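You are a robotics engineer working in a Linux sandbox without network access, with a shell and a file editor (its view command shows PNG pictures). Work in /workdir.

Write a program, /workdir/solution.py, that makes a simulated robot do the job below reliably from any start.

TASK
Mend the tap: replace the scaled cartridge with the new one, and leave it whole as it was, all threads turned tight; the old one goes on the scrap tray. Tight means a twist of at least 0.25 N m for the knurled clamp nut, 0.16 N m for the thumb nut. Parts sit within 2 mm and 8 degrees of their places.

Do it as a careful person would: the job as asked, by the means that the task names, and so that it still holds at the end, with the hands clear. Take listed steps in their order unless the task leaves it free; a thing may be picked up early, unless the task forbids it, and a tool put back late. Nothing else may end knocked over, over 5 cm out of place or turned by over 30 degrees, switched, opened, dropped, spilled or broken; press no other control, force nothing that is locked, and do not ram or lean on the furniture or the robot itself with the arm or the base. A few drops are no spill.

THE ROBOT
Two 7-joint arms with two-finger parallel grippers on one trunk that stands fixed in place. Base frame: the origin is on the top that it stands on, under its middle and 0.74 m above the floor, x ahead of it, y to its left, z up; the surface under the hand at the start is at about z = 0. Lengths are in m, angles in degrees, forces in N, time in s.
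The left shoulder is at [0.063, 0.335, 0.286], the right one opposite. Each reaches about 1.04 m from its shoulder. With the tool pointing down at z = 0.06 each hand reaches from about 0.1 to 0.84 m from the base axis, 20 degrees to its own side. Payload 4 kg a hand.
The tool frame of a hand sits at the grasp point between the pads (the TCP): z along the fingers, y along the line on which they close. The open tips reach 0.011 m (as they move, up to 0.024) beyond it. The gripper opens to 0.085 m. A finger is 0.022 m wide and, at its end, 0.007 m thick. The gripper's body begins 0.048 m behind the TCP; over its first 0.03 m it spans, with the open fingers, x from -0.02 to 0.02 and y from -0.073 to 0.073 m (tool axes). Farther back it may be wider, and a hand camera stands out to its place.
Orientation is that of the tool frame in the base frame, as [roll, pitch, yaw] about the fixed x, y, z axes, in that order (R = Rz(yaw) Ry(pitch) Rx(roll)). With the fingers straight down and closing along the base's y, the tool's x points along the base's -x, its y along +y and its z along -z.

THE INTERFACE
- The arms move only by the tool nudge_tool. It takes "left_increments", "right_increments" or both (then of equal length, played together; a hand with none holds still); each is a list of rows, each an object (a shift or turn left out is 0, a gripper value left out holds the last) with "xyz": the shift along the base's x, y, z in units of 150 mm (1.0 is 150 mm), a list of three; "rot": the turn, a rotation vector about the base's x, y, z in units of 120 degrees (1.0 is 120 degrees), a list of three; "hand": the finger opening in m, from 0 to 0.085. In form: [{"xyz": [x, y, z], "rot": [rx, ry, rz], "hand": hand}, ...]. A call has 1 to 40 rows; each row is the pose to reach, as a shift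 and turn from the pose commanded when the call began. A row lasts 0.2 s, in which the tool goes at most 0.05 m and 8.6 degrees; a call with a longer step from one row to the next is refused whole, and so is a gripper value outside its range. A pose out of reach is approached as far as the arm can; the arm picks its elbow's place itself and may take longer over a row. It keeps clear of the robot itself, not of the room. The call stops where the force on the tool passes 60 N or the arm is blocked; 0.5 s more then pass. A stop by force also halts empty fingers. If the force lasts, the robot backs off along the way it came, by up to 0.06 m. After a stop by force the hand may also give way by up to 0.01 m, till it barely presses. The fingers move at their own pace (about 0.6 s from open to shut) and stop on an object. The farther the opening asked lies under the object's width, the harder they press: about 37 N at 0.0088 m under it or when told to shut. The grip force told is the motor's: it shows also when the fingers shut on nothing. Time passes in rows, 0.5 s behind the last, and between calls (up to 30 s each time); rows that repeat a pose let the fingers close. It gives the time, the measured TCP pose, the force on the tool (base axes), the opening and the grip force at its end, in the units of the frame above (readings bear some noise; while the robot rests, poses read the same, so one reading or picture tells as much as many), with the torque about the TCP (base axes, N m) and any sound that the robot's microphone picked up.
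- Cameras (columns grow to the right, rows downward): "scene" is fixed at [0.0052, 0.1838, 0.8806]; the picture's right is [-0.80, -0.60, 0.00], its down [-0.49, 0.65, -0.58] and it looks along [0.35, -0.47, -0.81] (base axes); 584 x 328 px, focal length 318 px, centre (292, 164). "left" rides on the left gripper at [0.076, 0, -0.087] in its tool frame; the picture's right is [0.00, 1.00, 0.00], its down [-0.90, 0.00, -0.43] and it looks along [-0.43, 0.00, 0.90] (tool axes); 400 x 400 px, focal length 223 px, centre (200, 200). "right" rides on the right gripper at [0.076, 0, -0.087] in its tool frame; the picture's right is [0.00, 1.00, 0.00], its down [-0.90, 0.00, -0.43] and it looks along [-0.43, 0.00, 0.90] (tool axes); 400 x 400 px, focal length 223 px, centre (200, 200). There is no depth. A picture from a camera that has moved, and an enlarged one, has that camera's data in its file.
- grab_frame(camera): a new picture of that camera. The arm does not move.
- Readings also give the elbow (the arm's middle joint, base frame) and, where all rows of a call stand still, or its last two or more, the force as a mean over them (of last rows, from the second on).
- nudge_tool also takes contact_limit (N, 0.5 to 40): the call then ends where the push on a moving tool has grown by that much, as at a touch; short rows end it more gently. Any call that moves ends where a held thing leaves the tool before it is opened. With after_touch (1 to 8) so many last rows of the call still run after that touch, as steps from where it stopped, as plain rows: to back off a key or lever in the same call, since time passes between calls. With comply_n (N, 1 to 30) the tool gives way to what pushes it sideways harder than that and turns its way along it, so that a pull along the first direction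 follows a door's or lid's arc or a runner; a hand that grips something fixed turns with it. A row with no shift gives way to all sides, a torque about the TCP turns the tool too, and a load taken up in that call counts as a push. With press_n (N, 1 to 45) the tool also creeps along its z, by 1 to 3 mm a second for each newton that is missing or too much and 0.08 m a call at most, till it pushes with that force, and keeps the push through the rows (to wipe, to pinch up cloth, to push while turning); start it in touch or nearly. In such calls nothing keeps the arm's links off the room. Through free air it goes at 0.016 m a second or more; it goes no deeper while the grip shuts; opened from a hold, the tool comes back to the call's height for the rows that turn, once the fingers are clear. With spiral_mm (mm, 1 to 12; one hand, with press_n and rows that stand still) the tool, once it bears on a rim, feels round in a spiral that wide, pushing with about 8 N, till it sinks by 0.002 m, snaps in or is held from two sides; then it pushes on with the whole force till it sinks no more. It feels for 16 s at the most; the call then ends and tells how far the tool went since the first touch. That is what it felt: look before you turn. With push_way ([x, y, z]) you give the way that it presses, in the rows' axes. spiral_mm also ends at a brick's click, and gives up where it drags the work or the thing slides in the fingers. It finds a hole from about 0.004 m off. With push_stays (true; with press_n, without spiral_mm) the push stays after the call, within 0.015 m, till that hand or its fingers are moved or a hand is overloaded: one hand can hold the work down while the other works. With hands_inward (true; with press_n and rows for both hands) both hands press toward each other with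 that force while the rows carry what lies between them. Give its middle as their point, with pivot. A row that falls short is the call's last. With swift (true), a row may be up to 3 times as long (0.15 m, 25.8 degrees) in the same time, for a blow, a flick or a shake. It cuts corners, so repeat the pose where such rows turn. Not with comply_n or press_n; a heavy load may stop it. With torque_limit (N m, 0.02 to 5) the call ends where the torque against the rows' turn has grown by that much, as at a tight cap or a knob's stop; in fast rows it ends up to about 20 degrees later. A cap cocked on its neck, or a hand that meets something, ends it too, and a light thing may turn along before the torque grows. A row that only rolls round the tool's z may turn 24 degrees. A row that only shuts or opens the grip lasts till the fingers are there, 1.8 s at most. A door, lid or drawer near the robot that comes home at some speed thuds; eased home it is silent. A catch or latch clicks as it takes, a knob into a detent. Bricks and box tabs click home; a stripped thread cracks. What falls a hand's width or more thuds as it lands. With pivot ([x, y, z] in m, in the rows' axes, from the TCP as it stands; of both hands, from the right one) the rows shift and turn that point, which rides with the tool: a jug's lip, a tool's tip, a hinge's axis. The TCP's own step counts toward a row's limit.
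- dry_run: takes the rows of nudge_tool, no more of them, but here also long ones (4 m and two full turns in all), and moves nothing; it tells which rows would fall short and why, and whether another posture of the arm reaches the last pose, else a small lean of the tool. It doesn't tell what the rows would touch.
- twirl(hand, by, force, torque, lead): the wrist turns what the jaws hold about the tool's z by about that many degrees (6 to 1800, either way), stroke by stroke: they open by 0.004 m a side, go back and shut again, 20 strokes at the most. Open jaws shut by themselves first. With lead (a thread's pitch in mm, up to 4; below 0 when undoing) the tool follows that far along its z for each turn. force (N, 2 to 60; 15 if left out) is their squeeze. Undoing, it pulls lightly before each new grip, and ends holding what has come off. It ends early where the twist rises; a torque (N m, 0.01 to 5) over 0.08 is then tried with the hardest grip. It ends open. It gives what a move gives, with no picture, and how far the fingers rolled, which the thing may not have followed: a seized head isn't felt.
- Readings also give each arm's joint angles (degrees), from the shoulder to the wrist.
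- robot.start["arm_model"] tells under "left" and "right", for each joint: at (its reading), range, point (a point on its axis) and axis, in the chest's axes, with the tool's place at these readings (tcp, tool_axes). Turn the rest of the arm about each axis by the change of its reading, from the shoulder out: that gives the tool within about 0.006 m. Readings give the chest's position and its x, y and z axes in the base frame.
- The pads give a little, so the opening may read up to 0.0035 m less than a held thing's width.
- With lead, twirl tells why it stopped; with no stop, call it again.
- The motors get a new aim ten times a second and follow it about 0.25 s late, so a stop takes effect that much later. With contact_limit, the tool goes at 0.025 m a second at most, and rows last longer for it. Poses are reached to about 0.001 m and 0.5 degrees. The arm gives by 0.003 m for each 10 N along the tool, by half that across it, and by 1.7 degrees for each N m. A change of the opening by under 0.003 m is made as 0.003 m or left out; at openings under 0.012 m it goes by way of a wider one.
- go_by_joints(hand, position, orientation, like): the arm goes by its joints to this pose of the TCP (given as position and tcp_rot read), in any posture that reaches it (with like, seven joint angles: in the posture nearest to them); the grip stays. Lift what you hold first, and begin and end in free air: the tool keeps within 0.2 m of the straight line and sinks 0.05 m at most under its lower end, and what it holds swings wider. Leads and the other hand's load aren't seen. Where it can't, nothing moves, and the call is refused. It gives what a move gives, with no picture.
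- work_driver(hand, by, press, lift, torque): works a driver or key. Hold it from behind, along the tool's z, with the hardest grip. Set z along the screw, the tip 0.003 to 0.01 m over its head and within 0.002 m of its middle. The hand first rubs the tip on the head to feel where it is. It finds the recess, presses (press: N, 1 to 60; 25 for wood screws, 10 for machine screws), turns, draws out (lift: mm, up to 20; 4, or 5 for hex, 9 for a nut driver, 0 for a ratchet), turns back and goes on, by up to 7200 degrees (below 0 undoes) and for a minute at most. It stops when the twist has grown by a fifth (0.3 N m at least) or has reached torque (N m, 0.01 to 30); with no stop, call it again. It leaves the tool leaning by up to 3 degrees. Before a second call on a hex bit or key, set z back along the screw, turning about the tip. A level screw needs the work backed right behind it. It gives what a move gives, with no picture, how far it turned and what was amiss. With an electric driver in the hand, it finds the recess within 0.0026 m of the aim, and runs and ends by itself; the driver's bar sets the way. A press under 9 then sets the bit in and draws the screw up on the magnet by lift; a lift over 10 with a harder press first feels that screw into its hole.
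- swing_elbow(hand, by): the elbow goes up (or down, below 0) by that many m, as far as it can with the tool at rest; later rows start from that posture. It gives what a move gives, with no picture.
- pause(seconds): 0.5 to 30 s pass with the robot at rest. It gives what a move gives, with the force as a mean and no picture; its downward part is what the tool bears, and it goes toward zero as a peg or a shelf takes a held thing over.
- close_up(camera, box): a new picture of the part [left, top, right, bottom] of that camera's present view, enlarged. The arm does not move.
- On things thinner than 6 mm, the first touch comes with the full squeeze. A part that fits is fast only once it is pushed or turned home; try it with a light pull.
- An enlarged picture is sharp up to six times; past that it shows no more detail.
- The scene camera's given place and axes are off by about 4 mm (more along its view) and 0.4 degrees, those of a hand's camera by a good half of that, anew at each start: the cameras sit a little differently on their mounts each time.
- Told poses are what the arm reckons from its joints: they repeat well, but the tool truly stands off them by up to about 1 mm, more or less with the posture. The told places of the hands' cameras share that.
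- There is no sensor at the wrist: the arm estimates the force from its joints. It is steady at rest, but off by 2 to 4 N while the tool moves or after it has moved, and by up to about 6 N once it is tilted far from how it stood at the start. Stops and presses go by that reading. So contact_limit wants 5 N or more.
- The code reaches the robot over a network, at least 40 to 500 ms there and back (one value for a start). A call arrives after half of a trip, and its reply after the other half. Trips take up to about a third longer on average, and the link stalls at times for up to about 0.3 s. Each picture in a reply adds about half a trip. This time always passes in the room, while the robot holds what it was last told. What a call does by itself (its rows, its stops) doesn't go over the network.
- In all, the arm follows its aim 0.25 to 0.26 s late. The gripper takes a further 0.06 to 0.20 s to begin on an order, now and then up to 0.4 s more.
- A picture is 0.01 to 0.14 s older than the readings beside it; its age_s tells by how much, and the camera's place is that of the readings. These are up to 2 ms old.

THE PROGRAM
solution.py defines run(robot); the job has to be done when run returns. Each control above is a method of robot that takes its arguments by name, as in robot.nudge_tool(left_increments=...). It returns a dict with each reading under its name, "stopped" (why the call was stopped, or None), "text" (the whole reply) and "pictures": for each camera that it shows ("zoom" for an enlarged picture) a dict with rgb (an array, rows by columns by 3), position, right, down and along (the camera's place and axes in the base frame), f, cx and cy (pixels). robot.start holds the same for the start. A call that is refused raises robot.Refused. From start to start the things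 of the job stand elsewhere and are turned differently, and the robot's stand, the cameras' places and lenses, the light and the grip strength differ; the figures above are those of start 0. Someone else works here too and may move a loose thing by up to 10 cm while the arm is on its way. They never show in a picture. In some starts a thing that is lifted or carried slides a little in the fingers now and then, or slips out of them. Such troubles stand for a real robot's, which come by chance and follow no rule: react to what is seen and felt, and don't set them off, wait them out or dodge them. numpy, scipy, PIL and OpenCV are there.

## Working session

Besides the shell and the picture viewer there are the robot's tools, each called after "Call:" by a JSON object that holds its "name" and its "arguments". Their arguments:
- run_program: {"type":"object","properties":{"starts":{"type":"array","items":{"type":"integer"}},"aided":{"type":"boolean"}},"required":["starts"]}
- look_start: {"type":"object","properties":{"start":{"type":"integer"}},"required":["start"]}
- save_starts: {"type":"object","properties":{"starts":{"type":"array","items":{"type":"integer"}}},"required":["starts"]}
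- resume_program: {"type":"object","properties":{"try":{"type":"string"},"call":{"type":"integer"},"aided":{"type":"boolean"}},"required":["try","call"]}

Start 0 reads:
t: 0.0
left_position: [0.5441, 0.0001, 0.322]
left_tcp_rot: [180.0, 0.1, -179.9]
left_contact_force: [0.0, -0.2, 0.0]
left_moment: [0.02, 0.0, 0.0]
left_opening: 0.0853
left_gripper_force: 0.0
left_joint angles: [30.3, 40.8, -10.4, 45.0, 6.8, 94.6, 142.3]
left_elbow: [0.2991, 0.1969, 0.6053]
right_position: [0.3944, -0.4875, 0.3985]
right_tcp_rot: [-180.0, 0.0, -180.0]
right_contact_force: [0.1, -0.1, 0.1]
right_moment: [0.01, 0.01, 0.0]
right_opening: 0.0853
right_gripper_force: 0.0
right_joint angles: [2.9, 7.7, 33.7, 82.5, -4.3, 91.1, -149.5]
right_elbow: [0.12, -0.3331, 0.702]
chest position: [0.0, -0.0001, 0.2858]
chest axes: [[1.0, 0.0, 0.0], [0.0, 1.0, 0.0], [0.0, 0.0, 1.0]]
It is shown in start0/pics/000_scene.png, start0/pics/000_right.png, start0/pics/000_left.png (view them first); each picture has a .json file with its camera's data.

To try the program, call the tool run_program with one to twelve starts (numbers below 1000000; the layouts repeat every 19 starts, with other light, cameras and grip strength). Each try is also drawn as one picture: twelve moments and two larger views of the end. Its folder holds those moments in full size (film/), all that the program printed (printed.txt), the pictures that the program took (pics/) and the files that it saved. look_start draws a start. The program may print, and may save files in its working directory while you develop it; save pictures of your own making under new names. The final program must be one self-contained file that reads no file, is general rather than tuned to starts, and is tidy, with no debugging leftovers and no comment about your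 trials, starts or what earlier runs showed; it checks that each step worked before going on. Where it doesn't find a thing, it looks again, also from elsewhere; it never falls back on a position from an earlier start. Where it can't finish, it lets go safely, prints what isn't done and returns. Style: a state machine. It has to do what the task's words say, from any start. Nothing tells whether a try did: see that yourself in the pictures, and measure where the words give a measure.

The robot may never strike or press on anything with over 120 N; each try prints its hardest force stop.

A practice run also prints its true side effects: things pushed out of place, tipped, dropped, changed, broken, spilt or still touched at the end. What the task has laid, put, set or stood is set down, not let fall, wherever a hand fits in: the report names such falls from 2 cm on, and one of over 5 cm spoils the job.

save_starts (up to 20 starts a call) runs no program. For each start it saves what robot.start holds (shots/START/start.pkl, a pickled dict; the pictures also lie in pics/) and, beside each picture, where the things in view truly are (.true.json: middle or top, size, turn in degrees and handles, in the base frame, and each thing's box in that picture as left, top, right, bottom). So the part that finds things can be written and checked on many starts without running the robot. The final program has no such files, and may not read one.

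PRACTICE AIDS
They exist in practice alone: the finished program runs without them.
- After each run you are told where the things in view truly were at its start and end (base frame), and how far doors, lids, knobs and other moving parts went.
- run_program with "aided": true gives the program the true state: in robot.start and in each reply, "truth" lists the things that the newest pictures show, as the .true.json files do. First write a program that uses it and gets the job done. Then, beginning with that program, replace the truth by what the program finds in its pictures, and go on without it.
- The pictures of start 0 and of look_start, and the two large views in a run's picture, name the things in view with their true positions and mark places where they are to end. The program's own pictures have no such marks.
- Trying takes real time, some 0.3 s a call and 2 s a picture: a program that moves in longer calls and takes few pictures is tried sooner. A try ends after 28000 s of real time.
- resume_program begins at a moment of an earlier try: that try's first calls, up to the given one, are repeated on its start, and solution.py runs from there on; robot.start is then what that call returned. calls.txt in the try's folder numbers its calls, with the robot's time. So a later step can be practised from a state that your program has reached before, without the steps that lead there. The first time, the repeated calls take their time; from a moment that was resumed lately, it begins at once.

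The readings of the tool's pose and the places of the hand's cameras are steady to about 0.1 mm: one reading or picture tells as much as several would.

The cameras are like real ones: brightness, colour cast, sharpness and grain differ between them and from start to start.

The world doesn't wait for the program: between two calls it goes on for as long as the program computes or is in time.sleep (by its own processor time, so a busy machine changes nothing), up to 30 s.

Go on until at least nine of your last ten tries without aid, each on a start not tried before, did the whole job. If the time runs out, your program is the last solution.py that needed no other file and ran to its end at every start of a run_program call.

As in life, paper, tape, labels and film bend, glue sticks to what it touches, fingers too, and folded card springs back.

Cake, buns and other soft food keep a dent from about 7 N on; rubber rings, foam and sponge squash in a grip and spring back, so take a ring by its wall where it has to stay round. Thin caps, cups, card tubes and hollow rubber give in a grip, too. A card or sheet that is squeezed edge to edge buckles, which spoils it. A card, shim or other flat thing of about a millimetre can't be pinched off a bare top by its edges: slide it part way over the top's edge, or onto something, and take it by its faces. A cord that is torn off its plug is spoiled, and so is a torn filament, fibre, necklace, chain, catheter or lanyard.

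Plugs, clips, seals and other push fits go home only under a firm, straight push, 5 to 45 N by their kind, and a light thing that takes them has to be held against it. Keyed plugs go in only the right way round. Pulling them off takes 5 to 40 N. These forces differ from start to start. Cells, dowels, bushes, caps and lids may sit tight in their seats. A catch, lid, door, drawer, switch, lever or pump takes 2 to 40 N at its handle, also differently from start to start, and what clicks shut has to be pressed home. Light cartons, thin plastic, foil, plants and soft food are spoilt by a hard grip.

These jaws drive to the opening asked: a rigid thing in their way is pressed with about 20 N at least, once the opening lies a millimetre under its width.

```bash
cd /workdir; ls -laR . | head -50; cat start0/pics/*.json; nproc; free -g; python3 -c "import cv2, scipy, numpy; print(cv2.__version__, scipy.__version__, numpy.__version__)"
```

```text
.:
total 16
drwxr-xr-x  4 agent agent 4096 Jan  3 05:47 .
drwxr-xr-x 22 root  root  4096 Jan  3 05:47 ..
drwxr-xr-x  2 agent agent 4096 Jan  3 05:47 pics
drwxr-xr-x  3 agent agent 4096 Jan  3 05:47 start0

./pics:
total 8
drwxr-xr-x 2 agent agent 4096 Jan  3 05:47 .
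drwxr-xr-x 4 agent agent 4096 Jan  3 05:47 ..

./start0:
total 12
drwxr-xr-x 3 agent agent 4096 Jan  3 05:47 .
drwxr-xr-x 4 agent agent 4096 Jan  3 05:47 ..
drwxr-xr-x 2 agent agent 4096 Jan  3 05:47 pics

./start0/pics:
total 848
drwxr-xr-x 2 agent agent   4096 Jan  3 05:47 .
drwxr-xr-x 3 agent agent   4096 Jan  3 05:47 ..
-rw-r--r-- 1 agent agent    197 Jan  1  1970 000_left.json
-rw-r--r-- 1 agent agent 227076 Jan  1  1970 000_left.png
-rw-r--r-- 1 agent agent    196 Jan  1  1970 000_right.json
-rw-r--r-- 1 agent agent 258721 Jan  1  1970 000_right.png
-rw-r--r-- 1 agent agent    195 Jan  1  1970 000_scene.json
-rw-r--r-- 1 agent agent 353002 Jan  1  1970 000_scene.png
{"position": [0.4684, -0.0009, 0.4106], "right": [-0.0022, 1.0, -0.0011], "down": [0.9021, 0.0025, 0.4317], "along": [0.4317, 0.0001, -0.9021], "f": 223.4, "cx": 200.0, "cy": 200.0, "age_s": 0.038}{"position": [0.319, -0.4878, 0.4858], "right": [-0.001, 1.0, -0.0008], "down": [0.9027, 0.0012, 0.4303], "along": [0.4303, -0.0002, -0.9027], "f": 223.4, "cx": 200.0, "cy": 200.0, "age_s": 0.039}{"position": [0.0052, 0.1838, 0.8806], "right": [-0.8007, -0.599, 0.0], "down": [-0.487, 0.651, -0.5822], "along": [0.3488, -0.4662, -0.813], "f": 317.7, "cx": 292.0, "cy": 164.0, "age_s": 0.047}2
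               total        used        free      shared  buff/cache   available
Mem:               3           0           3           0           0           3
Swap:              0           0           0
4.12.0 1.16.1 2.3.5
```

View /workdir/start0/pics/000_scene.png

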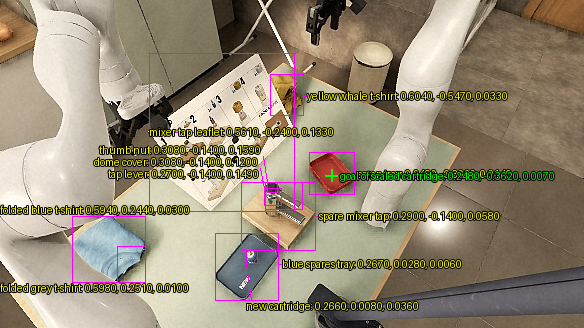

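View /workdir/start0/pics/000_left.png

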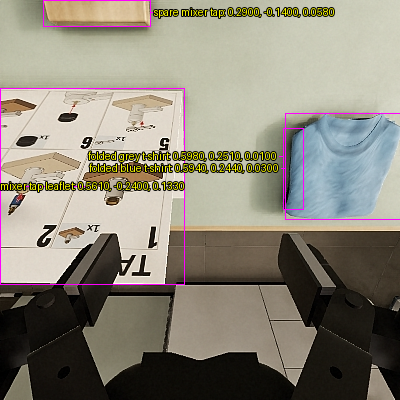

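View /workdir/start0/pics/000_right.png

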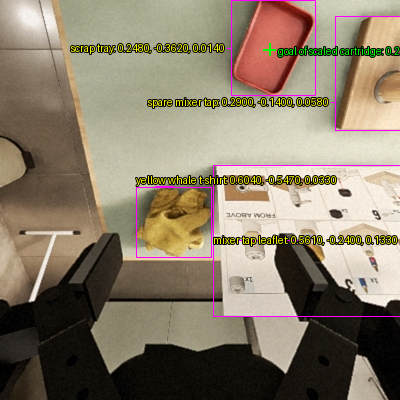

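Call:
{"name": "save_starts", "arguments": {"starts": [0,1,2,3,4,5,6,7,8,9,10,11,12,13,14,15,16,17,18]}}

```text
shots/0: start.pkl, pics/000_scene.true.json, pics/000_right.true.json, pics/000_left.true.json
shots/1: start.pkl, pics/000_scene.true.json, pics/000_right.true.json, pics/000_left.true.json
shots/2: start.pkl, pics/000_scene.true.json, pics/000_right.true.json, pics/000_left.true.json
shots/3: start.pkl, pics/000_scene.true.json, pics/000_right.true.json, pics/000_left.true.json
shots/4: start.pkl, pics/000_scene.true.json, pics/000_right.true.json, pics/000_left.true.json
shots/5: start.pkl, pics/000_scene.true.json, pics/000_right.true.json, pics/000_left.true.json
shots/6: start.pkl, pics/000_scene.true.json, pics/000_right.true.json, pics/000_left.true.json
shots/7: start.pkl, pics/000_scene.true.json, pics/000_right.true.json, pics/000_left.true.json
shots/8: start.pkl, pics/000_scene.true.json, pics/000_right.true.json, pics/000_left.true.json
shots/9: start.pkl, pics/000_scene.true.json, pics/000_right.true.json, pics/000_left.true.json
shots/10: start.pkl, pics/000_scene.true.json, pics/000_right.true.json, pics/000_left.true.json
shots/11: start.pkl, pics/000_scene.true.json, pics/000_right.true.json, pics/000_left.true.json
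shots/12: start.pkl, pics/000_scene.true.json, pics/000_right.true.json, pics/000_left.true.json
shots/13: start.pkl, pics/000_scene.true.json, pics/000_right.true.json, pics/000_left.true.json
shots/14: start.pkl, pics/000_scene.true.json, pics/000_right.true.json, pics/000_left.true.json
shots/15: start.pkl, pics/000_scene.true.json, pics/000_right.true.json, pics/000_left.true.json
shots/16: start.pkl, pics/000_scene.true.json, pics/000_right.true.json, pics/000_left.true.json
shots/17: start.pkl, pics/000_scene.true.json, pics/000_right.true.json, pics/000_left.true.json
shots/18: start.pkl, pics/000_scene.true.json, pics/000_right.true.json, pics/000_left.true.json
```

```bash
cd /workdir; ls shots/0 shots/0/pics; cat shots/0/pics/000_scene.true.json; python3 -c "
import pickle
d=pickle.load(open('shots/0/start.pkl','rb'))
for k,v in d.items():
    if k!='pictures': print(k, repr(v))
print({k:{a:(b if a!='rgb' else b.shape) for a,b in v.items()} for k,v in d['pictures'].items()})
"
```

```text
shots/0:
pics
start.pkl

shots/0/pics:
000_left.json
000_left.png
000_left.true.json
000_right.json
000_right.png
000_right.true.json
000_scene.json
000_scene.png
000_scene.true.json
{"time_s": 0.0, "things": [{"name": "new cartridge", "centre": [0.266, 0.008, 0.036], "size": [0.025, 0.028, 0.064], "yaw": -88.0, "tilt": 0, "foot_top_z": [0.004, 0.068], "box": [246, 250, 257, 263]}, {"name": "tap lever", "centre": [0.27, -0.14, 0.149], "size": [0.036, 0.111, 0.021], "yaw": -90.0, "tilt": 0, "foot_top_z": [0.138, 0.159], "box": [265, 182, 302, 209]}, {"name": "dome cover", "centre": [0.308, -0.14, 0.12], "size": [0.048, 0.046, 0.036], "yaw": -90.0, "tilt": 0, "foot_top_z": [0.102, 0.138], "box": [264, 188, 281, 205]}, {"name": "thumb nut", "centre": [0.308, -0.14, 0.159], "size":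 [0.025, 0.024, 0.014], "yaw": -90.0, "tilt": 0, "foot_top_z": [0.152, 0.165], "box": [267, 182, 277, 192]}, {"name": "scrap tray", "centre": [0.248, -0.362, 0.014], "size": [0.13, 0.1, 0.028], "yaw": -21.0, "tilt": 0, "foot_top_z": [0.0, 0.028], "box": [309, 152, 354, 194]}, {"name": "mixer tap leaflet", "centre": [0.561, -0.24, 0.133], "size": [0.42, 0.193, 0.265], "yaw": -91.0, "tilt": 0, "foot_top_z": [0.0, 0.265], "box": [149, 53, 294, 211]}, {"name": "folded blue t-shirt", "centre": [0.594, 0.244, 0.03], "size": [0.18, 0.199, 0.02], "yaw": 91.0, "tilt": 0, "foot_top_z": [0.02, 0.041], "box": [72, 216, 145, 282]}, {"name": "folded grey t-shirt", "centre": [0.598, 0.251, 0.01], "size": [0.18, 0.199, 0.02], "yaw": 89.0, "tilt": 0, "foot_top_z": [-0.002, 0.022], "box": [117, 246, 145, 282]}, {"name": "spare mixer tap", "centre": [0.29, -0.14, 0.058], "size": [0.136, 0.185, 0.116], "yaw": -90.0, "tilt": 0, "foot_top_z": [0.0, 0.116], "box": [241, 182, 315, 250]}, {"name": "blue spares tray", "centre": [0.267, 0.028, 0.006], "size": [0.16, 0.11, 0.011], "yaw": -88.0, "tilt": 0, "foot_top_z": [0.0, 0.011], "box": [215, 233, 278, 300]}, {"name": "yellow whale t-shirt", "centre": [0.604, -0.547, 0.033], "corners": [[0.526, -0.592, 0.002], [0.691, -0.619, 0.015], [0.686, -0.479, 0.008], [0.534, -0.47, 0.006]], "top_z": 0.104, "own_corners": [[0.692, -0.512, 0.013], [0.61, -0.507, 0.002], [0.527, -0.479, 0.004], [0.639, -0.639, 0.001]], "lies_open": 0.21, "neck": [0.523, -0.585, 0.006], "box": [270, 74, 303, 115]}]}stopped None
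text 't: 0.0\nleft_position: [0.5441, 0.0001, 0.322]\nleft_tcp_rot: [180.0, 0.1, -179.9]\nleft_contact_force: [0.0, -0.2, 0.0]\nleft_moment: [0.02, 0.0, 0.0]\nleft_opening: 0.0853\nleft_gripper_force: 0.0\nleft_joint angles: [30.3, 40.8, -10.4, 45.0, 6.8, 94.6, 142.3]\nleft_elbow: [0.2991, 0.1969, 0.6053]\nright_position: [0.3944, -0.4875, 0.3985]\nright_tcp_rot: [-180.0, 0.0, -180.0]\nright_contact_force: [0.1, -0.1, 0.1]\nright_moment: [0.01, 0.01, 0.0]\nright_opening: 0.0853\nright_gripper_force: 0.0\nright_joint angles: [2.9, 7.7, 33.7, 82.5, -4.3, 91.1, -149.5]\nright_elbow: [0.12, -0.3331, 0.702]\nchest position: [0.0, -0.0001, 0.2858]\nchest axes: [[1.0, 0.0, 0.0], [0.0, 1.0, 0.0], [0.0, 0.0, 1.0]]'
t 0.0
left_position [0.5441, 0.0001, 0.322]
left_tcp_rot [180.0, 0.1, -179.9]
left_contact_force [0.0, -0.2, 0.0]
left_moment [0.02, 0.0, 0.0]
left_opening 0.0853
left_gripper_force 0.0
left_joint angles [30.3, 40.8, -10.4, 45.0, 6.8, 94.6, 142.3]
left_elbow [0.2991, 0.1969, 0.6053]
right_position [0.3944, -0.4875, 0.3985]
right_tcp_rot [-180.0, 0.0, -180.0]
right_contact_force [0.1, -0.1, 0.1]
right_moment [0.01, 0.01, 0.0]
right_opening 0.0853
right_gripper_force 0.0
right_joint angles [2.9, 7.7, 33.7, 82.5, -4.3, 91.1, -149.5]
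right_elbow [0.12, -0.3331, 0.702]
chest position [0.0, -0.0001, 0.2858]
chest axes [[1.0, 0.0, 0.0], [0.0, 1.0, 0.0], [0.0, 0.0, 1.0]]
arm_model {'left': {'at': [30.27, 40.76, -10.37, 45.01, 6.83, 94.56, 142.34], 'range': [[-175.0, 175.0], [-126.0, 126.0], [-175.0, 175.0], [2.0, 145.0], [-175.0, 175.0], [-117.0, 117.0], [-175.0, 175.0]], 'point': [[0.06, 0.33, -0.1283], [0.0627, 0.3346, 0.0], [0.1846, 0.2709, 0.1594], [0.2993, 0.1967, 0.3195], [0.4599, 0.0649, 0.3372], [0.5435, 0.0004, 0.3458], [0.5437, 0.0002, 0.1783]], 'axis': [[0.0, 0.0, -1.0], [0.5041, 0.8637, 0.0], [0.5639, -0.3291, 0.7574], [0.6136, 0.7808, -0.1175], [0.7896, -0.6082, 0.0813], [0.6102, 0.7923, 0.0011], [0.0021, -0.0003, -1.0]], 'slides': [False, False, False, False, False, False, False], 'tcp': [0.544, 0.0002, 0.0363], 'tool_axes': [[-1.0, -0.0009, -0.0021], [-0.0009, 1.0, -0.0003], [0.0021, -0.0003, -1.0]]}, 'right': {'at': [2.88, 7.7, 33.75, 82.47, -4.29, 91.07, -149.48], 'range': [[-175.0, 175.0], [-126.0, 126.0], [-175.0, 175.0], [2.0, 145.0], [-175.0, 175.0], [-117.0, 117.0], [-175.0, 175.0]], 'point': [[0.06, -0.33, -0.1283], [0.0603, -0.3354, 0.0], [0.0887, -0.3403, 0.2085], [0.1201, -0.3334, 0.4165], [0.3028, -0.4339, 0.4201], [0.3941, -0.4875, 0.4222], [0.3944, -0.4874, 0.2547]], 'axis': [[0.0, 0.0, 1.0], [-0.0503, 0.9987, 0.0], [-0.1338, -0.0067, -0.991], [0.508, 0.8581, -0.0744], [-0.8611, 0.5081, -0.0194], [0.5082, 0.8613, 0.0004], [-0.0008, 0.0001, 1.0]], 'slides': [False, False, False, False, False, False, False], 'tcp': [0.3945, -0.4874, 0.1127], 'tool_axes': [[-1.0, 0.0003, -0.0008], [0.0003, 1.0, -0.0001], [0.0008, -0.0001, -1.0]]}}
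{'scene': {'position': array([0.0052, 0.1838, 0.8806]), 'right': array([-0.8007, -0.599 ,  0.    ]), 'down': array([-0.487 ,  0.651 , -0.5822]), 'along': array([ 0.3488, -0.4662, -0.813 ]), 'f': 317.7, 'cx': 292.0, 'cy': 164.0, 'age_s': 0.047, 'rgb': (328, 584, 3)}, 'right': {'position': array([ 0.319 , -0.4878,  0.4858]), 'right': array([-1.e-03,  1.e+00, -8.e-04]), 'down': array([0.9027, 0.0012, 0.4303]), 'along': array([ 4.303e-01, -2.000e-04, -9.027e-01]), 'f': 223.4, 'cx': 200.0, 'cy': 200.0, 'age_s': 0.039, 'rgb': (400, 400, 3)}, 'left': {'position': array([ 0.4684, -0.0009,  0.4106]), 'right': array([-0.0022,  1.    , -0.0011]), 'down': array([0.9021, 0.0025, 0.4317]), 'along': array([ 4.317e-01,  1.000e-04, -9.021e-01]), 'f': 223.4, 'cx': 200.0, 'cy': 200.0, 'age_s': 0.038, 'rgb': (400, 400, 3)}}
```

```bash
cd /workdir; cat > tools_list.py <<'E'
import json,pickle
for s in range(19):
    d=pickle.load(open(f'shots/{s}/start.pkl','rb'))
    T={}
    for c in ['scene','left','right']:
        for t in json.load(open(f'shots/{s}/pics/000_{c}.true.json'))['things']: T[t['name']]=t
    print('==',s,d['left_position'],d['left_tcp_rot'],d['right_position'],d['right_tcp_rot'],d['chest position'],d['pictures']['scene']['position'],d['pictures']['scene']['along'],d['pictures']['scene']['f'],d['pictures']['left']['f'])
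    for n in sorted(T):
        t=T[n]
        if n in ('dome cover','tap lever') : 
            pass
        print('   ',n,t['centre'],t.get('size'),t.get('yaw'))
E
python3 tools_list.py
```

```text
== 0 [0.5441, 0.0001, 0.322] [180.0, 0.1, -179.9] [0.3944, -0.4875, 0.3985] [-180.0, 0.0, -180.0] [0.0, -0.0001, 0.2858] [0.0052 0.1838 0.8806] [ 0.3488 -0.4662 -0.813 ] 317.7 223.4
    blue spares tray [0.267, 0.028, 0.006] [0.16, 0.11, 0.011] -88.0
    dome cover [0.308, -0.14, 0.12] [0.048, 0.046, 0.036] -90.0
    folded blue t-shirt [0.594, 0.244, 0.03] [0.18, 0.199, 0.02] 91.0
    folded grey t-shirt [0.598, 0.251, 0.01] [0.18, 0.199, 0.02] 89.0
    mixer tap leaflet [0.561, -0.24, 0.133] [0.42, 0.193, 0.265] -91.0
    new cartridge [0.266, 0.008, 0.036] [0.025, 0.028, 0.064] -88.0
    scrap tray [0.248, -0.362, 0.014] [0.13, 0.1, 0.028] -21.0
    spare mixer tap [0.29, -0.14, 0.058] [0.136, 0.185, 0.116] -90.0
    tap lever [0.27, -0.14, 0.149] [0.036, 0.111, 0.021] -90.0
    thumb nut [0.308, -0.14, 0.159] [0.025, 0.024, 0.014] -90.0
    yellow whale t-shirt [0.604, -0.547, 0.033] None None
== 1 [0.5384, -0.0718, 0.3206] [180.0, 0.1, -180.0] [0.3363, -0.3128, 0.3857] [-179.9, 0.0, -179.9] [-0.0, -0.0001, 0.2859] [0.1601 0.6916 0.4418] [ 0.0755 -0.9445 -0.3197] 450.6 223.4
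    dome cover [0.208, -0.09, 0.12] [0.048, 0.046, 0.036] -90.0
    mixer tap leaflet [0.475, -0.115, 0.133] [0.42, 0.193, 0.265] -103.0
    new cartridge [0.171, 0.06, 0.036] [0.025, 0.028, 0.064] -93.0
    scrap tray [0.185, -0.251, 0.014] [0.13, 0.1, 0.028] 84.0
    spare mixer tap [0.191, -0.09, 0.058] [0.136, 0.185, 0.116] -90.0
    tap lever [0.171, -0.09, 0.149] [0.036, 0.111, 0.021] -90.0
    thumb nut [0.208, -0.09, 0.159] [0.025, 0.024, 0.014] -90.0
    yellow whale t-shirt [0.504, -0.497, 0.033] None None
== 2 [0.3982, 0.4499, 0.365] [-180.0, 0.0, 180.0] [0.3761, 0.0027, 0.323] [179.9, 0.0, 179.9] [-0.0001, -0.0002, 0.2859] [-0.2297  0.2581  0.839 ] [ 0.5931 -0.1253 -0.7953] 414.1 223.4
    blue spares tray [0.434, 0.313, 0.006] [0.16, 0.11, 0.011] -136.0
    dome cover [0.331, 0.178, 0.12] [0.048, 0.046, 0.036] -135.0
    mixer tap leaflet [0.499, -0.013, 0.133] [0.42, 0.193, 0.265] -136.0
    new cartridge [0.419, 0.3, 0.036] [0.025, 0.028, 0.064] -136.0
    scrap tray [0.161, 0.115, 0.014] [0.13, 0.1, 0.028] -86.0
    spare mixer tap [0.319, 0.191, 0.058] [0.136, 0.185, 0.116] -135.0
    tap lever [0.304, 0.205, 0.149] [0.036, 0.111, 0.021] -135.0
    thumb nut [0.331, 0.178, 0.159] [0.025, 0.024, 0.014] -135.0
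    yellow whale t-shirt [0.252, -0.319, 0.033] None None
== 3 [0.3789, 0.4995, 0.4004] [179.9, -0.1, 179.9] [0.3726, 0.0538, 0.2999] [-180.0, 0.1, -180.0] [0.0, -0.0, 0.2859] [-0.2424 -0.3135  0.7306] [ 0.5108  0.5976 -0.6181] 355.8 223.4
    blue spares tray [0.242, 0.383, 0.006] [0.16, 0.11, 0.011] -87.0
    dome cover [0.258, 0.21, 0.12] [0.048, 0.046, 0.036] -90.0
    folded blue t-shirt [0.544, 0.594, 0.03] [0.18, 0.199, 0.02] 91.0
    folded grey t-shirt [0.548, 0.601, 0.01] [0.18, 0.199, 0.02] 89.0
    mixer tap leaflet [0.512, 0.212, 0.133] [0.42, 0.193, 0.265] -85.0
    new cartridge [0.241, 0.363, 0.036] [0.025, 0.028, 0.064] -87.0
    scrap tray [0.164, -0.004, 0.014] [0.13, 0.1, 0.028] 171.0
    spare mixer tap [0.24, 0.21, 0.058] [0.136, 0.185, 0.116] -90.0
    tap lever [0.22, 0.21, 0.149] [0.036, 0.111, 0.021] -90.0
    thumb nut [0.258, 0.21, 0.159] [0.025, 0.024, 0.014] -90.0
    yellow whale t-shirt [0.554, -0.197, 0.033] None None
== 4 [0.4181, 0.4676, 0.4135] [-180.0, 0.0, 180.0] [0.3753, 0.0146, 0.3282] [180.0, -0.1, -180.0] [0.0, 0.0, 0.2858] [-0.1009 -0.3437  0.7744] [ 0.3873  0.6402 -0.6634] 342.2 223.4
    dome cover [0.258, 0.21, 0.12] [0.048, 0.046, 0.036] -90.0
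    folded blue t-shirt [0.544, 0.594, 0.03] [0.18, 0.199, 0.02] 91.0
    folded grey t-shirt [0.548, 0.601, 0.01] [0.18, 0.199, 0.02] 89.0
    mixer tap leaflet [0.563, 0.219, 0.133] [0.42, 0.193, 0.265] -84.0
    new cartridge [0.237, 0.369, 0.036] [0.025, 0.028, 0.064] -90.0
    scrap tray [0.182, 0.01, 0.014] [0.13, 0.1, 0.028] -161.0
    spare mixer tap [0.24, 0.21, 0.058] [0.136, 0.185, 0.116] -90.0
    tap lever [0.22, 0.21, 0.149] [0.036, 0.111, 0.021] -90.0
    thumb nut [0.258, 0.21, 0.159] [0.025, 0.024, 0.014] -90.0
    yellow whale t-shirt [0.554, -0.197, 0.033] None None
== 5 [0.4605, -0.0067, 0.3853] [-180.0, 0.0, -179.9] [0.4249, -0.4616, 0.3812] [-179.9, 0.1, -180.0] [-0.0001, -0.0, 0.2859] [-0.1609  0.2853  0.7865] [ 0.4922 -0.5195 -0.6984] 340.6 223.4
    dome cover [0.258, -0.09, 0.12] [0.048, 0.046, 0.036] -90.0
    mixer tap leaflet [0.505, -0.158, 0.133] [0.42, 0.193, 0.265] -91.0
    new cartridge [0.218, 0.07, 0.036] [0.025, 0.028, 0.064] -90.0
    scrap tray [0.257, -0.253, 0.014] [0.13, 0.1, 0.028] -152.0
    spare mixer tap [0.241, -0.09, 0.058] [0.136, 0.185, 0.116] -90.0
    tap lever [0.221, -0.09, 0.149] [0.036, 0.111, 0.021] -90.0
    thumb nut [0.258, -0.09, 0.159] [0.025, 0.024, 0.014] -90.0
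    yellow whale t-shirt [0.554, -0.497, 0.033] None None
== 6 [0.4562, -0.0598, 0.3825] [-180.0, 0.0, 180.0] [0.3409, -0.4664, 0.3757] [-179.9, -0.1, -179.8] [0.0001, 0.0002, 0.2858] [ 0.0515 -0.7562  0.8331] [ 0.194   0.618  -0.7619] 365.1 223.4
    blue spares tray [0.248, -0.007, 0.006] [0.16, 0.11, 0.011] -96.0
    dome cover [0.258, -0.19, 0.12] [0.048, 0.046, 0.036] -90.0
    folded blue t-shirt [0.544, 0.194, 0.03] [0.18, 0.199, 0.02] 91.0
    mixer tap leaflet [0.502, -0.239, 0.133] [0.42, 0.193, 0.265] -81.0
    new cartridge [0.244, -0.027, 0.036] [0.025, 0.028, 0.064] -96.0
    scrap tray [0.213, -0.444, 0.014] [0.13, 0.1, 0.028] 9.0
    spare mixer tap [0.241, -0.19, 0.058] [0.136, 0.185, 0.116] -90.0
    tap lever [0.221, -0.19, 0.149] [0.036, 0.111, 0.021] -90.0
    thumb nut [0.258, -0.19, 0.159] [0.025, 0.024, 0.014] -90.0
    yellow whale t-shirt [0.554, -0.597, 0.033] None None
== 7 [0.4606, 0.5133, 0.3401] [-179.8, 0.0, -179.9] [0.3755, 0.0269, 0.2992] [-179.9, 0.0, -180.0] [0.0002, 0.0001, 0.2858] [-0.0519  0.9185  0.6457] [ 0.3688 -0.7841 -0.4991] 450.6 223.4
    blue spares tray [0.236, 0.388, 0.006] [0.16, 0.11, 0.011] -98.0
    dome cover [0.258, 0.21, 0.12] [0.048, 0.046, 0.036] -90.0
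    folded blue t-shirt [0.543, 0.594, 0.03] [0.18, 0.199, 0.02] 91.0
    folded grey t-shirt [0.548, 0.602, 0.01] [0.18, 0.199, 0.02] 89.0
    mixer tap leaflet [0.565, 0.18, 0.133] [0.42, 0.193, 0.265] -87.0
    new cartridge [0.232, 0.368, 0.036] [0.025, 0.028, 0.064] -98.0
    scrap tray [0.187, -0.004, 0.014] [0.13, 0.1, 0.028] 171.0
    spare mixer tap [0.24, 0.21, 0.058] [0.136, 0.185, 0.116] -90.0
    tap lever [0.22, 0.21, 0.149] [0.036, 0.111, 0.021] -90.0
    thumb nut [0.258, 0.21, 0.159] [0.025, 0.024, 0.014] -90.0
    yellow whale t-shirt [0.554, -0.197, 0.033] None None
== 8 [0.5415, -0.045, 0.2995] [180.0, 0.0, -180.0] [0.3566, -0.5155, 0.3425] [179.9, 0.0, 179.8] [-0.0002, -0.0, 0.2858] [0.0286 0.2232 0.9258] [ 0.1898 -0.5063 -0.8412] 335.3 223.4
    dome cover [0.208, -0.14, 0.12] [0.048, 0.046, 0.036] -90.0
    folded blue t-shirt [0.494, 0.244, 0.03] [0.18, 0.199, 0.02] 91.0
    folded grey t-shirt [0.498, 0.251, 0.01] [0.18, 0.199, 0.02] 89.0
    mixer tap leaflet [0.491, -0.192, 0.133] [0.42, 0.193, 0.265] -96.0
    new cartridge [0.183, 0.017, 0.036] [0.025, 0.028, 0.064] -92.0
    scrap tray [0.193, -0.36, 0.014] [0.13, 0.1, 0.028] 72.0
    tap lever [0.17, -0.14, 0.149] [0.036, 0.111, 0.021] -90.0
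    thumb nut [0.208, -0.14, 0.159] [0.025, 0.024, 0.014] -90.0
    yellow whale t-shirt [0.504, -0.547, 0.033] None None
== 9 [0.5436, 0.0096, 0.3357] [-180.0, 0.0, -179.9] [0.4343, -0.4521, 0.373] [-180.0, 0.0, -179.9] [0.0, -0.0001, 0.2858] [-0.2449  0.3195  0.6543] [ 0.5933 -0.5968 -0.5402] 420.2 223.4
    dome cover [0.258, -0.09, 0.12] [0.048, 0.046, 0.036] -90.0
    folded blue t-shirt [0.544, 0.294, 0.03] [0.18, 0.199, 0.02] 91.0
    folded grey t-shirt [0.548, 0.302, 0.01] [0.18, 0.199, 0.02] 89.0
    mixer tap leaflet [0.565, -0.096, 0.133] [0.42, 0.193, 0.265] -91.0
    new cartridge [0.247, 0.058, 0.036] [0.025, 0.028, 0.064] -87.0
    scrap tray [0.199, -0.277, 0.014] [0.13, 0.1, 0.028] 126.0
    spare mixer tap [0.241, -0.09, 0.058] [0.136, 0.185, 0.116] -90.0
    tap lever [0.221, -0.09, 0.149] [0.036, 0.111, 0.021] -90.0
    thumb nut [0.258, -0.09, 0.159] [0.025, 0.024, 0.014] -90.0
    yellow whale t-shirt [0.554, -0.497, 0.033] None None
== 10 [0.4598, -0.0092, 0.3666] [179.9, 0.0, 179.9] [0.4814, -0.4919, 0.3378] [-179.9, 0.1, -179.9] [-0.0001, 0.0, 0.2856] [-0.1778  0.2851  0.7738] [ 0.5075 -0.549  -0.6641] 395.0 223.4
    blue spares tray [0.222, 0.078, 0.006] [0.16, 0.11, 0.011] -89.0
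    dome cover [0.258, -0.09, 0.12] [0.048, 0.046, 0.036] -90.0
    mixer tap leaflet [0.511, -0.103, 0.133] [0.42, 0.193, 0.265] -81.0
    new cartridge [0.221, 0.058, 0.036] [0.025, 0.028, 0.064] -89.0
    scrap tray [0.261, -0.284, 0.014] [0.13, 0.1, 0.028] -87.0
    spare mixer tap [0.24, -0.09, 0.058] [0.136, 0.185, 0.116] -90.0
    tap lever [0.22, -0.09, 0.149] [0.036, 0.111, 0.021] -90.0
    thumb nut [0.258, -0.09, 0.159] [0.025, 0.024, 0.014] -90.0
    yellow whale t-shirt [0.554, -0.497, 0.033] None None
== 11 [0.5437, -0.0002, 0.3477] [-180.0, 0.0, -179.9] [0.3616, -0.5298, 0.3848] [180.0, 0.0, -179.9] [0.0, -0.0001, 0.2856] [0.0735 0.2948 0.8559] [ 0.2014 -0.6198 -0.7584] 342.6 223.4
    dome cover [0.258, -0.19, 0.12] [0.048, 0.046, 0.036] -90.0
    folded blue t-shirt [0.544, 0.194, 0.03] [0.18, 0.199, 0.02] 91.0
    mixer tap leaflet [0.521, -0.176, 0.133] [0.42, 0.193, 0.265] -106.0
    new cartridge [0.218, -0.03, 0.036] [0.025, 0.028, 0.064] -90.0
    scrap tray [0.201, -0.442, 0.014] [0.13, 0.1, 0.028] -39.0
    tap lever [0.221, -0.19, 0.149] [0.036, 0.111, 0.021] -90.0
    thumb nut [0.258, -0.19, 0.159] [0.025, 0.024, 0.014] -90.0
    yellow whale t-shirt [0.554, -0.597, 0.033] None None
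== 12 [0.5397, -0.0636, 0.2995] [-180.0, 0.0, 179.9] [0.3989, -0.4287, 0.3893] [-180.0, 0.0, 180.0] [-0.0001, 0.0, 0.2859] [-0.0542  0.2178  0.8853] [ 0.3323 -0.4711 -0.8171] 314.7 223.4
    dome cover [0.208, -0.14, 0.12] [0.048, 0.046, 0.036] -90.0
    folded blue t-shirt [0.494, 0.244, 0.03] [0.18, 0.199, 0.02] 91.0
    folded grey t-shirt [0.498, 0.251, 0.01] [0.18, 0.199, 0.02] 89.0
    mixer tap leaflet [0.51, -0.129, 0.133] [0.42, 0.193, 0.265] -95.0
    new cartridge [0.188, 0.022, 0.036] [0.025, 0.028, 0.064] -83.0
    scrap tray [0.208, -0.353, 0.014] [0.13, 0.1, 0.028] 126.0
    spare mixer tap [0.19, -0.14, 0.058] [0.136, 0.185, 0.116] -90.0
    tap lever [0.17, -0.14, 0.149] [0.036, 0.111, 0.021] -90.0
    thumb nut [0.208, -0.14, 0.159] [0.025, 0.024, 0.014] -90.0
    yellow whale t-shirt [0.504, -0.547, 0.033] None None
== 13 [0.457, 0.0575, 0.4111] [-179.9, 0.0, -179.7] [0.3356, -0.3136, 0.3698] [-179.9, 0.0, -179.9] [-0.0, -0.0001, 0.2858] [-0.1549  0.3593  0.7428] [ 0.5034 -0.5655 -0.6533] 441.9 223.4
    dome cover [0.258, -0.09, 0.12] [0.048, 0.046, 0.036] -90.0
    mixer tap leaflet [0.514, -0.173, 0.133] [0.42, 0.193, 0.265] -82.0
    new cartridge [0.224, 0.074, 0.036] [0.025, 0.028, 0.064] -85.0
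    scrap tray [0.266, -0.301, 0.014] [0.13, 0.1, 0.028] 65.0
    spare mixer tap [0.241, -0.09, 0.058] [0.136, 0.185, 0.116] -90.0
    tap lever [0.221, -0.09, 0.149] [0.036, 0.111, 0.021] -90.0
    thumb nut [0.258, -0.09, 0.159] [0.025, 0.024, 0.014] -90.0
    yellow whale t-shirt [0.554, -0.497, 0.033] None None
== 14 [0.5429, -0.0253, 0.3424] [179.9, 0.0, -180.0] [0.4712, -0.543, 0.3259] [-180.0, 0.1, -180.0] [0.0001, 0.0001, 0.2858] [-0.5488  1.4003  1.3682] [ 0.3861 -0.7508 -0.5359] 450.6 223.4
    dome cover [0.258, -0.09, 0.12] [0.048, 0.046, 0.036] -90.0
    folded blue t-shirt [0.544, 0.294, 0.03] [0.18, 0.199, 0.02] 91.0
    mixer tap leaflet [0.507, -0.074, 0.133] [0.42, 0.193, 0.265] -101.0
    scrap tray [0.206, -0.341, 0.014] [0.13, 0.1, 0.028] 83.0
    spare mixer tap [0.24, -0.09, 0.058] [0.136, 0.185, 0.116] -90.0
    tap lever [0.22, -0.09, 0.149] [0.036, 0.111, 0.021] -90.0
    yellow whale t-shirt [0.554, -0.497, 0.033] None None
== 15 [0.4577, 0.0372, 0.4073] [-180.0, 0.0, 179.9] [0.4472, -0.4085, 0.3925] [180.0, 0.0, 180.0] [0.0001, 0.0001, 0.2857] [-0.1887  0.4012  1.1996] [ 0.3506 -0.4882 -0.7993] 450.6 223.4
    dome cover [0.258, -0.09, 0.12] [0.048, 0.046, 0.036] -90.0
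    mixer tap leaflet [0.56, -0.048, 0.133] [0.42, 0.193, 0.265] -88.0
    new cartridge [0.236, 0.069, 0.036] [0.025, 0.028, 0.064] -98.0
    scrap tray [0.218, -0.333, 0.014] [0.13, 0.1, 0.028] 40.0
    tap lever [0.22, -0.09, 0.149] [0.036, 0.111, 0.021] -90.0
    thumb nut [0.258, -0.09, 0.159] [0.025, 0.024, 0.014] -90.0
    yellow whale t-shirt [0.554, -0.497, 0.033] None None
== 16 [0.5425, -0.0313, 0.2998] [-179.9, 0.1, -180.0] [0.3745, -0.3936, 0.4283] [180.0, 0.0, 180.0] [-0.0001, 0.0, 0.2858] [ 0.0082 -0.8623  0.7063] [ 0.2177  0.7596 -0.6128] 430.7 223.4
    dome cover [0.208, -0.19, 0.12] [0.048, 0.046, 0.036] -90.0
    folded blue t-shirt [0.494, 0.194, 0.03] [0.18, 0.199, 0.02] 91.0
    folded grey t-shirt [0.498, 0.201, 0.01] [0.18, 0.199, 0.02] 89.0
    mixer tap leaflet [0.464, -0.228, 0.133] [0.42, 0.193, 0.265] -82.0
    new cartridge [0.173, -0.038, 0.036] [0.025, 0.028, 0.064] -97.0
    scrap tray [0.204, -0.371, 0.014] [0.13, 0.1, 0.028] 161.0
    tap lever [0.17, -0.19, 0.149] [0.036, 0.111, 0.021] -90.0
    thumb nut [0.208, -0.19, 0.159] [0.025, 0.024, 0.014] -90.0
== 17 [0.54, -0.0579, 0.332] [-180.0, 0.0, 180.0] [0.443, -0.5425, 0.3698] [-180.0, 0.0, 180.0] [0.0002, -0.0001, 0.2858] [-0.3853  0.374   1.0823] [ 0.511  -0.4745 -0.7168] 450.6 223.4
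    dome cover [0.208, -0.09, 0.12] [0.048, 0.046, 0.036] -90.0
    mixer tap leaflet [0.495, -0.153, 0.133] [0.42, 0.193, 0.265] -88.0
    new cartridge [0.183, 0.069, 0.036] [0.025, 0.028, 0.064] -82.0
    scrap tray [0.202, -0.311, 0.014] [0.13, 0.1, 0.028] -81.0
    tap lever [0.171, -0.09, 0.149] [0.036, 0.111, 0.021] -90.0
    thumb nut [0.208, -0.09, 0.159] [0.025, 0.024, 0.014] -90.0
    yellow whale t-shirt [0.504, -0.497, 0.033] None None
== 18 [0.4602, -0.0035, 0.3643] [-180.0, 0.0, -180.0] [0.4654, -0.5376, 0.3436] [-180.0, -0.1, 180.0] [-0.0001, 0.0, 0.2856] [-0.0503  0.1661  0.9535] [ 0.3506 -0.4283 -0.8328] 334.8 223.4
    blue spares tray [0.276, 0.034, 0.006] [0.16, 0.11, 0.011] -99.0
    dome cover [0.308, -0.14, 0.12] [0.048, 0.046, 0.036] -90.0
    folded blue t-shirt [0.594, 0.244, 0.03] [0.18, 0.199, 0.02] 91.0
    mixer tap leaflet [0.61, -0.122, 0.133] [0.42, 0.193, 0.265] -94.0
    new cartridge [0.271, 0.014, 0.036] [0.025, 0.028, 0.064] -99.0
    scrap tray [0.214, -0.397, 0.014] [0.13, 0.1, 0.028] 178.0
    spare mixer tap [0.29, -0.14, 0.058] [0.136, 0.185, 0.116] -90.0
    tap lever [0.27, -0.14, 0.149] [0.036, 0.111, 0.021] -90.0
    thumb nut [0.308, -0.14, 0.159] [0.025, 0.024, 0.014] -90.0
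    yellow whale t-shirt [0.604, -0.547, 0.033] None None
```

```bash
cd /workdir; mkdir -p v; python3 -c "
from PIL import Image
W=Image.new('RGB',(584*3,328*4))
for s in range(12):
    W.paste(Image.open(f'shots/{s}/pics/000_scene.png'),((s%3)*584,(s//3)*328))
W.save('v/scenes.png')
"
```

```text
(no output)
```

View /workdir/v/scenes.png

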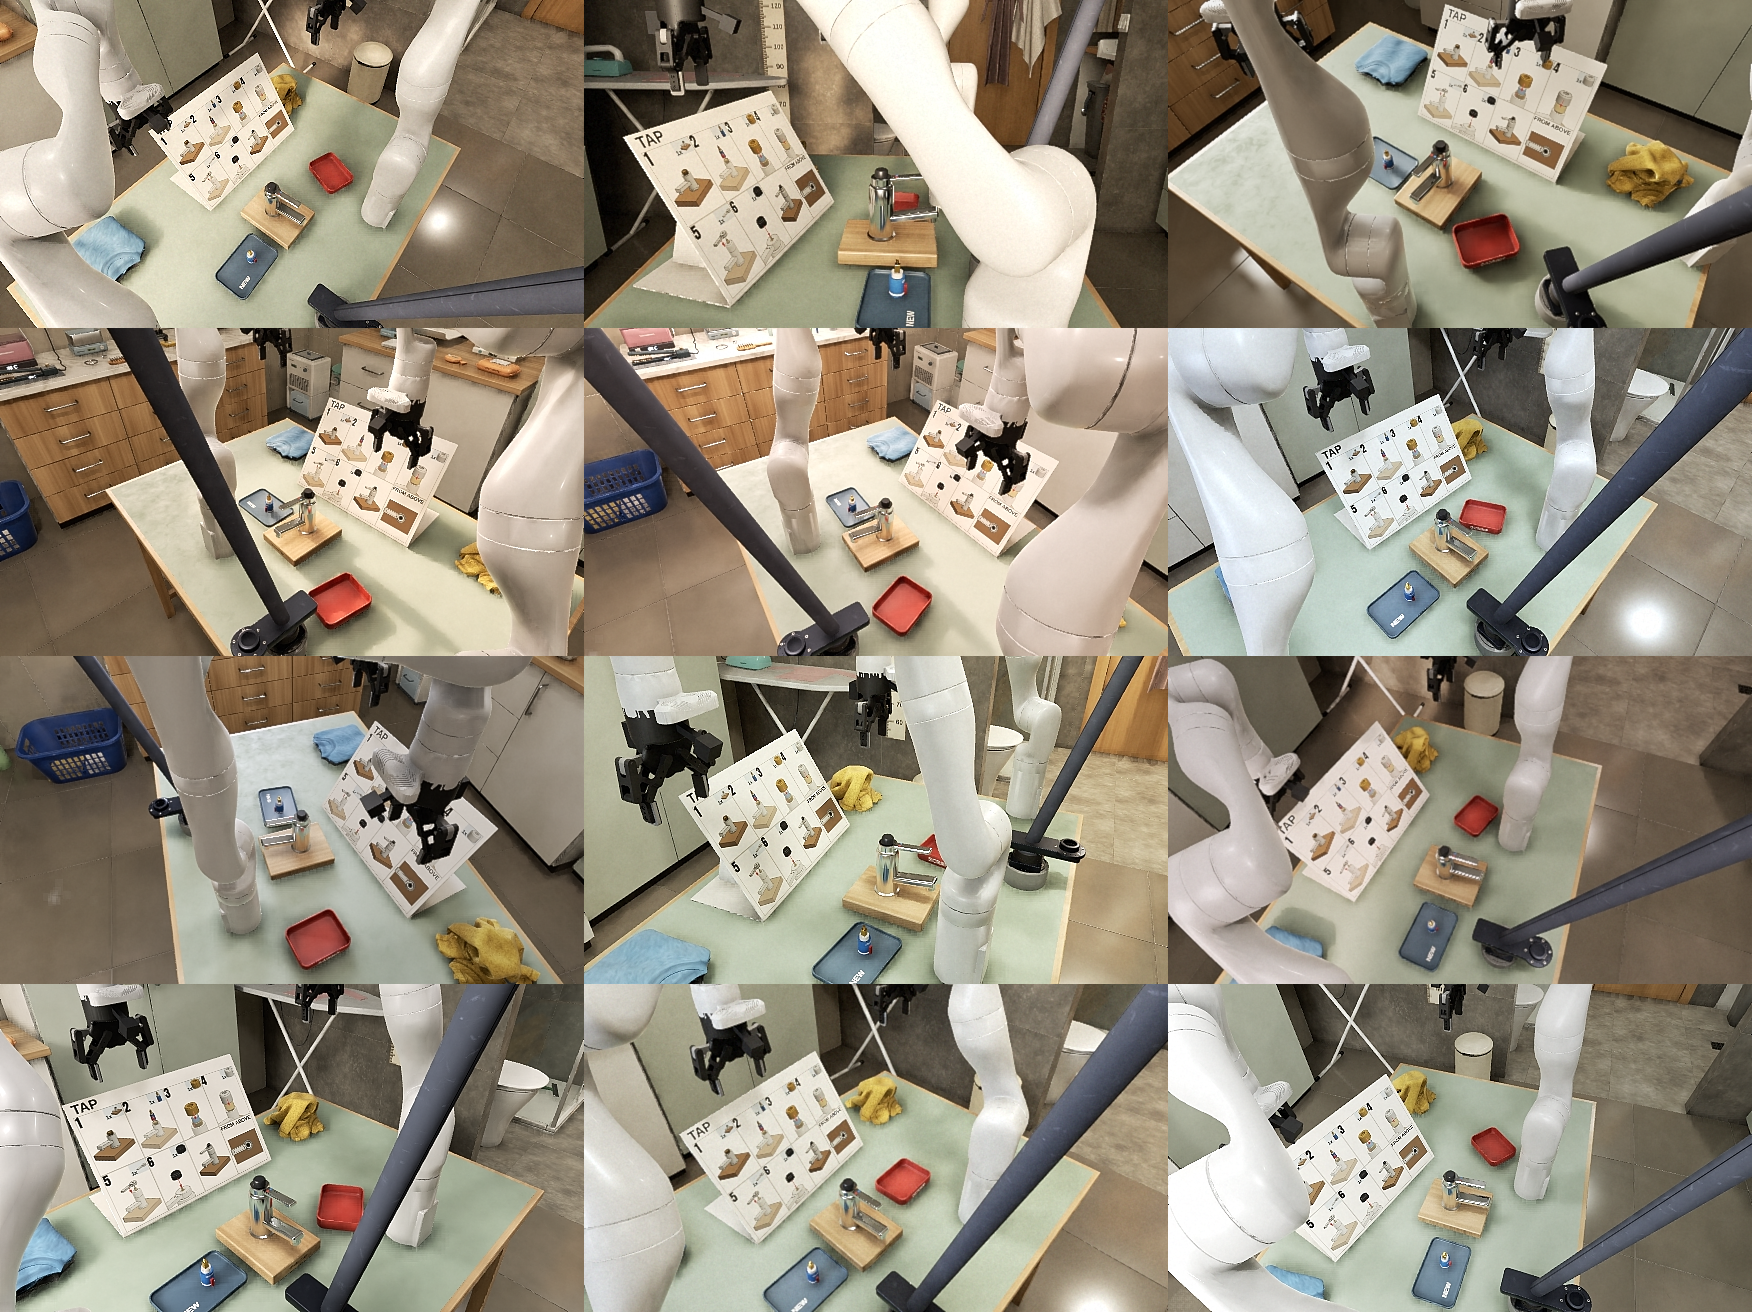

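```bash
cd /workdir; cat > solution.py <<'E'
import numpy as np
from PIL import Image
def run(robot):
    def cu(name,cam,box):
        r=robot.close_up(camera=cam,box=box)
        p=r['pictures']['zoom']
        print(name,{k:(v if k!='rgb' else v.shape) for k,v in p.items()}, r['text'])
        Image.fromarray(p['rgb']).save(name+'.png')
    cu('l1','scene',[60,85,160,170])
    cu('l2','scene',[150,80,265,165])
    cu('l3','scene',[80,160,190,250])
    cu('l4','scene',[170,135,275,215])
    cu('tap','scene',[215,180,325,290])
    cu('cart','scene',[180,260,235,310])
E
```

```text
(no output)
```

Call:
{"name": "run_program", "arguments": {"starts": [9], "aided": true}}

```text
start 9: the program ran to its end; ended at 2 s after 6 calls; force stops 0; side effects: none; picture: runs/002_start9/film.png
truly, at the start (base frame, m): new cartridge middle [0.247, 0.058, 0.036], turned -87.0 degrees; tap lever middle [0.221, -0.09, 0.149], turned -90.0 degrees; dome cover middle [0.258, -0.09, 0.12], turned -90.0 degrees; thumb nut middle [0.258, -0.09, 0.159], turned -90.0 degrees; scrap tray middle [0.199, -0.277, 0.014], turned 126.0 degrees; mixer tap leaflet middle [0.565, -0.096, 0.133], turned -91.0 degrees; yellow whale t-shirt middle [0.554, -0.497, 0.033], its own corners (two of the hem, then the upper outer ends) [[0.643, -0.462, 0.013], [0.56, -0.457, 0.002], [0.477, -0.429, 0.004], [0.59, -0.589, 0.001]], the middle of its top edge [0.473, -0.535, 0.006], 21% lying open; folded blue t-shirt middle [0.544, 0.294, 0.03], turned 91.0 degrees; folded grey t-shirt middle [0.548, 0.302, 0.01], turned 89.0 degrees; spare mixer tap middle [0.241, -0.09, 0.058], turned -90.0 degrees
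truly, at the end (base frame, m): new cartridge middle [0.247, 0.058, 0.036], turned -87.0 degrees; tap lever middle [0.221, -0.09, 0.149], turned -90.0 degrees; dome cover middle [0.258, -0.09, 0.12], turned -90.0 degrees; thumb nut middle [0.258, -0.09, 0.159], turned -90.0 degrees; scrap tray middle [0.199, -0.277, 0.014], turned 126.0 degrees; mixer tap leaflet middle [0.565, -0.096, 0.133], turned -91.0 degrees; yellow whale t-shirt middle [0.554, -0.497, 0.033], its own corners (two of the hem, then the upper outer ends) [[0.643, -0.462, 0.013], [0.56, -0.457, 0.002], [0.477, -0.429, 0.004], [0.59, -0.589, 0.001]], the middle of its top edge [0.473, -0.535, 0.006], 21% lying open; folded blue t-shirt middle [0.544, 0.294, 0.03], turned 91.0 degrees; folded grey t-shirt middle [0.548, 0.302, 0.01], turned 89.0 degrees; spare mixer tap middle [0.241, -0.09, 0.058], turned -90.0 degrees
l1 {'position': array([-0.2449,  0.3195,  0.6543]), 'right': array([-0.7092, -0.705 ,  0.    ]), 'down': array([-0.3808,  0.3831, -0.8416]), 'along': array([ 0.5933, -0.5968, -0.5402]), 'f': 1621.5, 'cx': 994.3, 'cy': 304.8, 'age_s': 0.021, 'rgb': (328, 584, 3)} 3.86 times; it has an f, cx and cy of its own
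l2 {'position': array([-0.2449,  0.3195,  0.6543]), 'right': array([-0.7092, -0.705 ,  0.    ]), 'down': array([-0.3808,  0.3831, -0.8416]), 'along': array([ 0.5933, -0.5968, -0.5402]), 'f': 1621.5, 'cx': 618.1, 'cy': 324.1, 'age_s': 0.022, 'rgb': (328, 584, 3)} 3.86 times; it has an f, cx and cy of its own
l3 {'position': array([-0.2449,  0.3195,  0.6543]), 'right': array([-0.7092, -0.705 ,  0.    ]), 'down': array([-0.3808,  0.3831, -0.8416]), 'along': array([ 0.5933, -0.5968, -0.5402]), 'f': 1531.4, 'cx': 864.2, 'cy': 14.6, 'age_s': 0.039, 'rgb': (328, 584, 3)} 3.64 times; it has an f, cx and cy of its own
l4 {'position': array([-0.2449,  0.3195,  0.6543]), 'right': array([-0.7092, -0.705 ,  0.    ]), 'down': array([-0.3808,  0.3831, -0.8416]), 'along': array([ 0.5933, -0.5968, -0.5402]), 'f': 1722.9, 'cx': 577.0, 'cy': 118.9, 'age_s': 0.027, 'rgb': (328, 584, 3)} 4.10 times; it has an f, cx and cy of its own
tap {'position': array([-0.2449,  0.3195,  0.6543]), 'right': array([-0.7092, -0.705 ,  0.    ]), 'down': array([-0.3808,  0.3831, -0.8416]), 'along': array([ 0.5933, -0.5968, -0.5402]), 'f': 1253.0, 'cx': 357.6, 'cy': -47.7, 'age_s': 0.034, 'rgb': (328, 584, 3)} 2.98 times; it has an f, cx and cy of its own
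cart {'position': array([-0.2449,  0.3195,  0.6543]), 'right': array([-0.7092, -0.705 ,  0.    ]), 'down': array([-0.3808,  0.3831, -0.8416]), 'along': array([ 0.5933, -0.5968, -0.5402]), 'f': 2756.6, 'cx': 846.3, 'cy': -629.8, 'age_s': 0.029, 'rgb': (328, 584, 3)} 6.56 times; it has an f, cx and cy of its own
```

```bash
cd /workdir; ls -R runs/002_start9 | head -50; cat > mont.py <<'E'
import sys
from PIL import Image
out=sys.argv[1]; n=int(sys.argv[2]); fs=sys.argv[3:]
ims=[Image.open(f).convert('RGB') for f in fs]
w=max(i.width for i in ims);h=max(i.height for i in ims)
W=Image.new('RGB',(w*n,h*((len(ims)+n-1)//n)))
for k,i in enumerate(ims): W.paste(i,((k%n)*w,(k//n)*h))
W.save(out)
E
cd runs/002_start9; python3 ../../mont.py ../../v/a.png 2 l1.png l2.png l3.png l4.png tap.png cart.png
```

```text
runs/002_start9:
calls.txt
cart.png
film
film.png
l1.png
l2.png
l3.png
l4.png
pics
printed.txt
solution.py
tap.png

runs/002_start9/film:
00_0s.png
01_0s.png
02_0s.png
03_0s.png
04_0s.png
05_0s.png
06_2s.png
07_2s.png
08_2s.png
09_2s.png
10_2s.png
11_2s.png

runs/002_start9/pics:
000_left.json
000_left.png
000_right.json
000_right.png
000_scene.json
000_scene.png
001_zoom.json
001_zoom.png
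002_zoom.json
002_zoom.png
003_zoom.json
003_zoom.png
004_zoom.json
004_zoom.png
005_zoom.json
005_zoom.png
006_zoom.json
006_zoom.png
```

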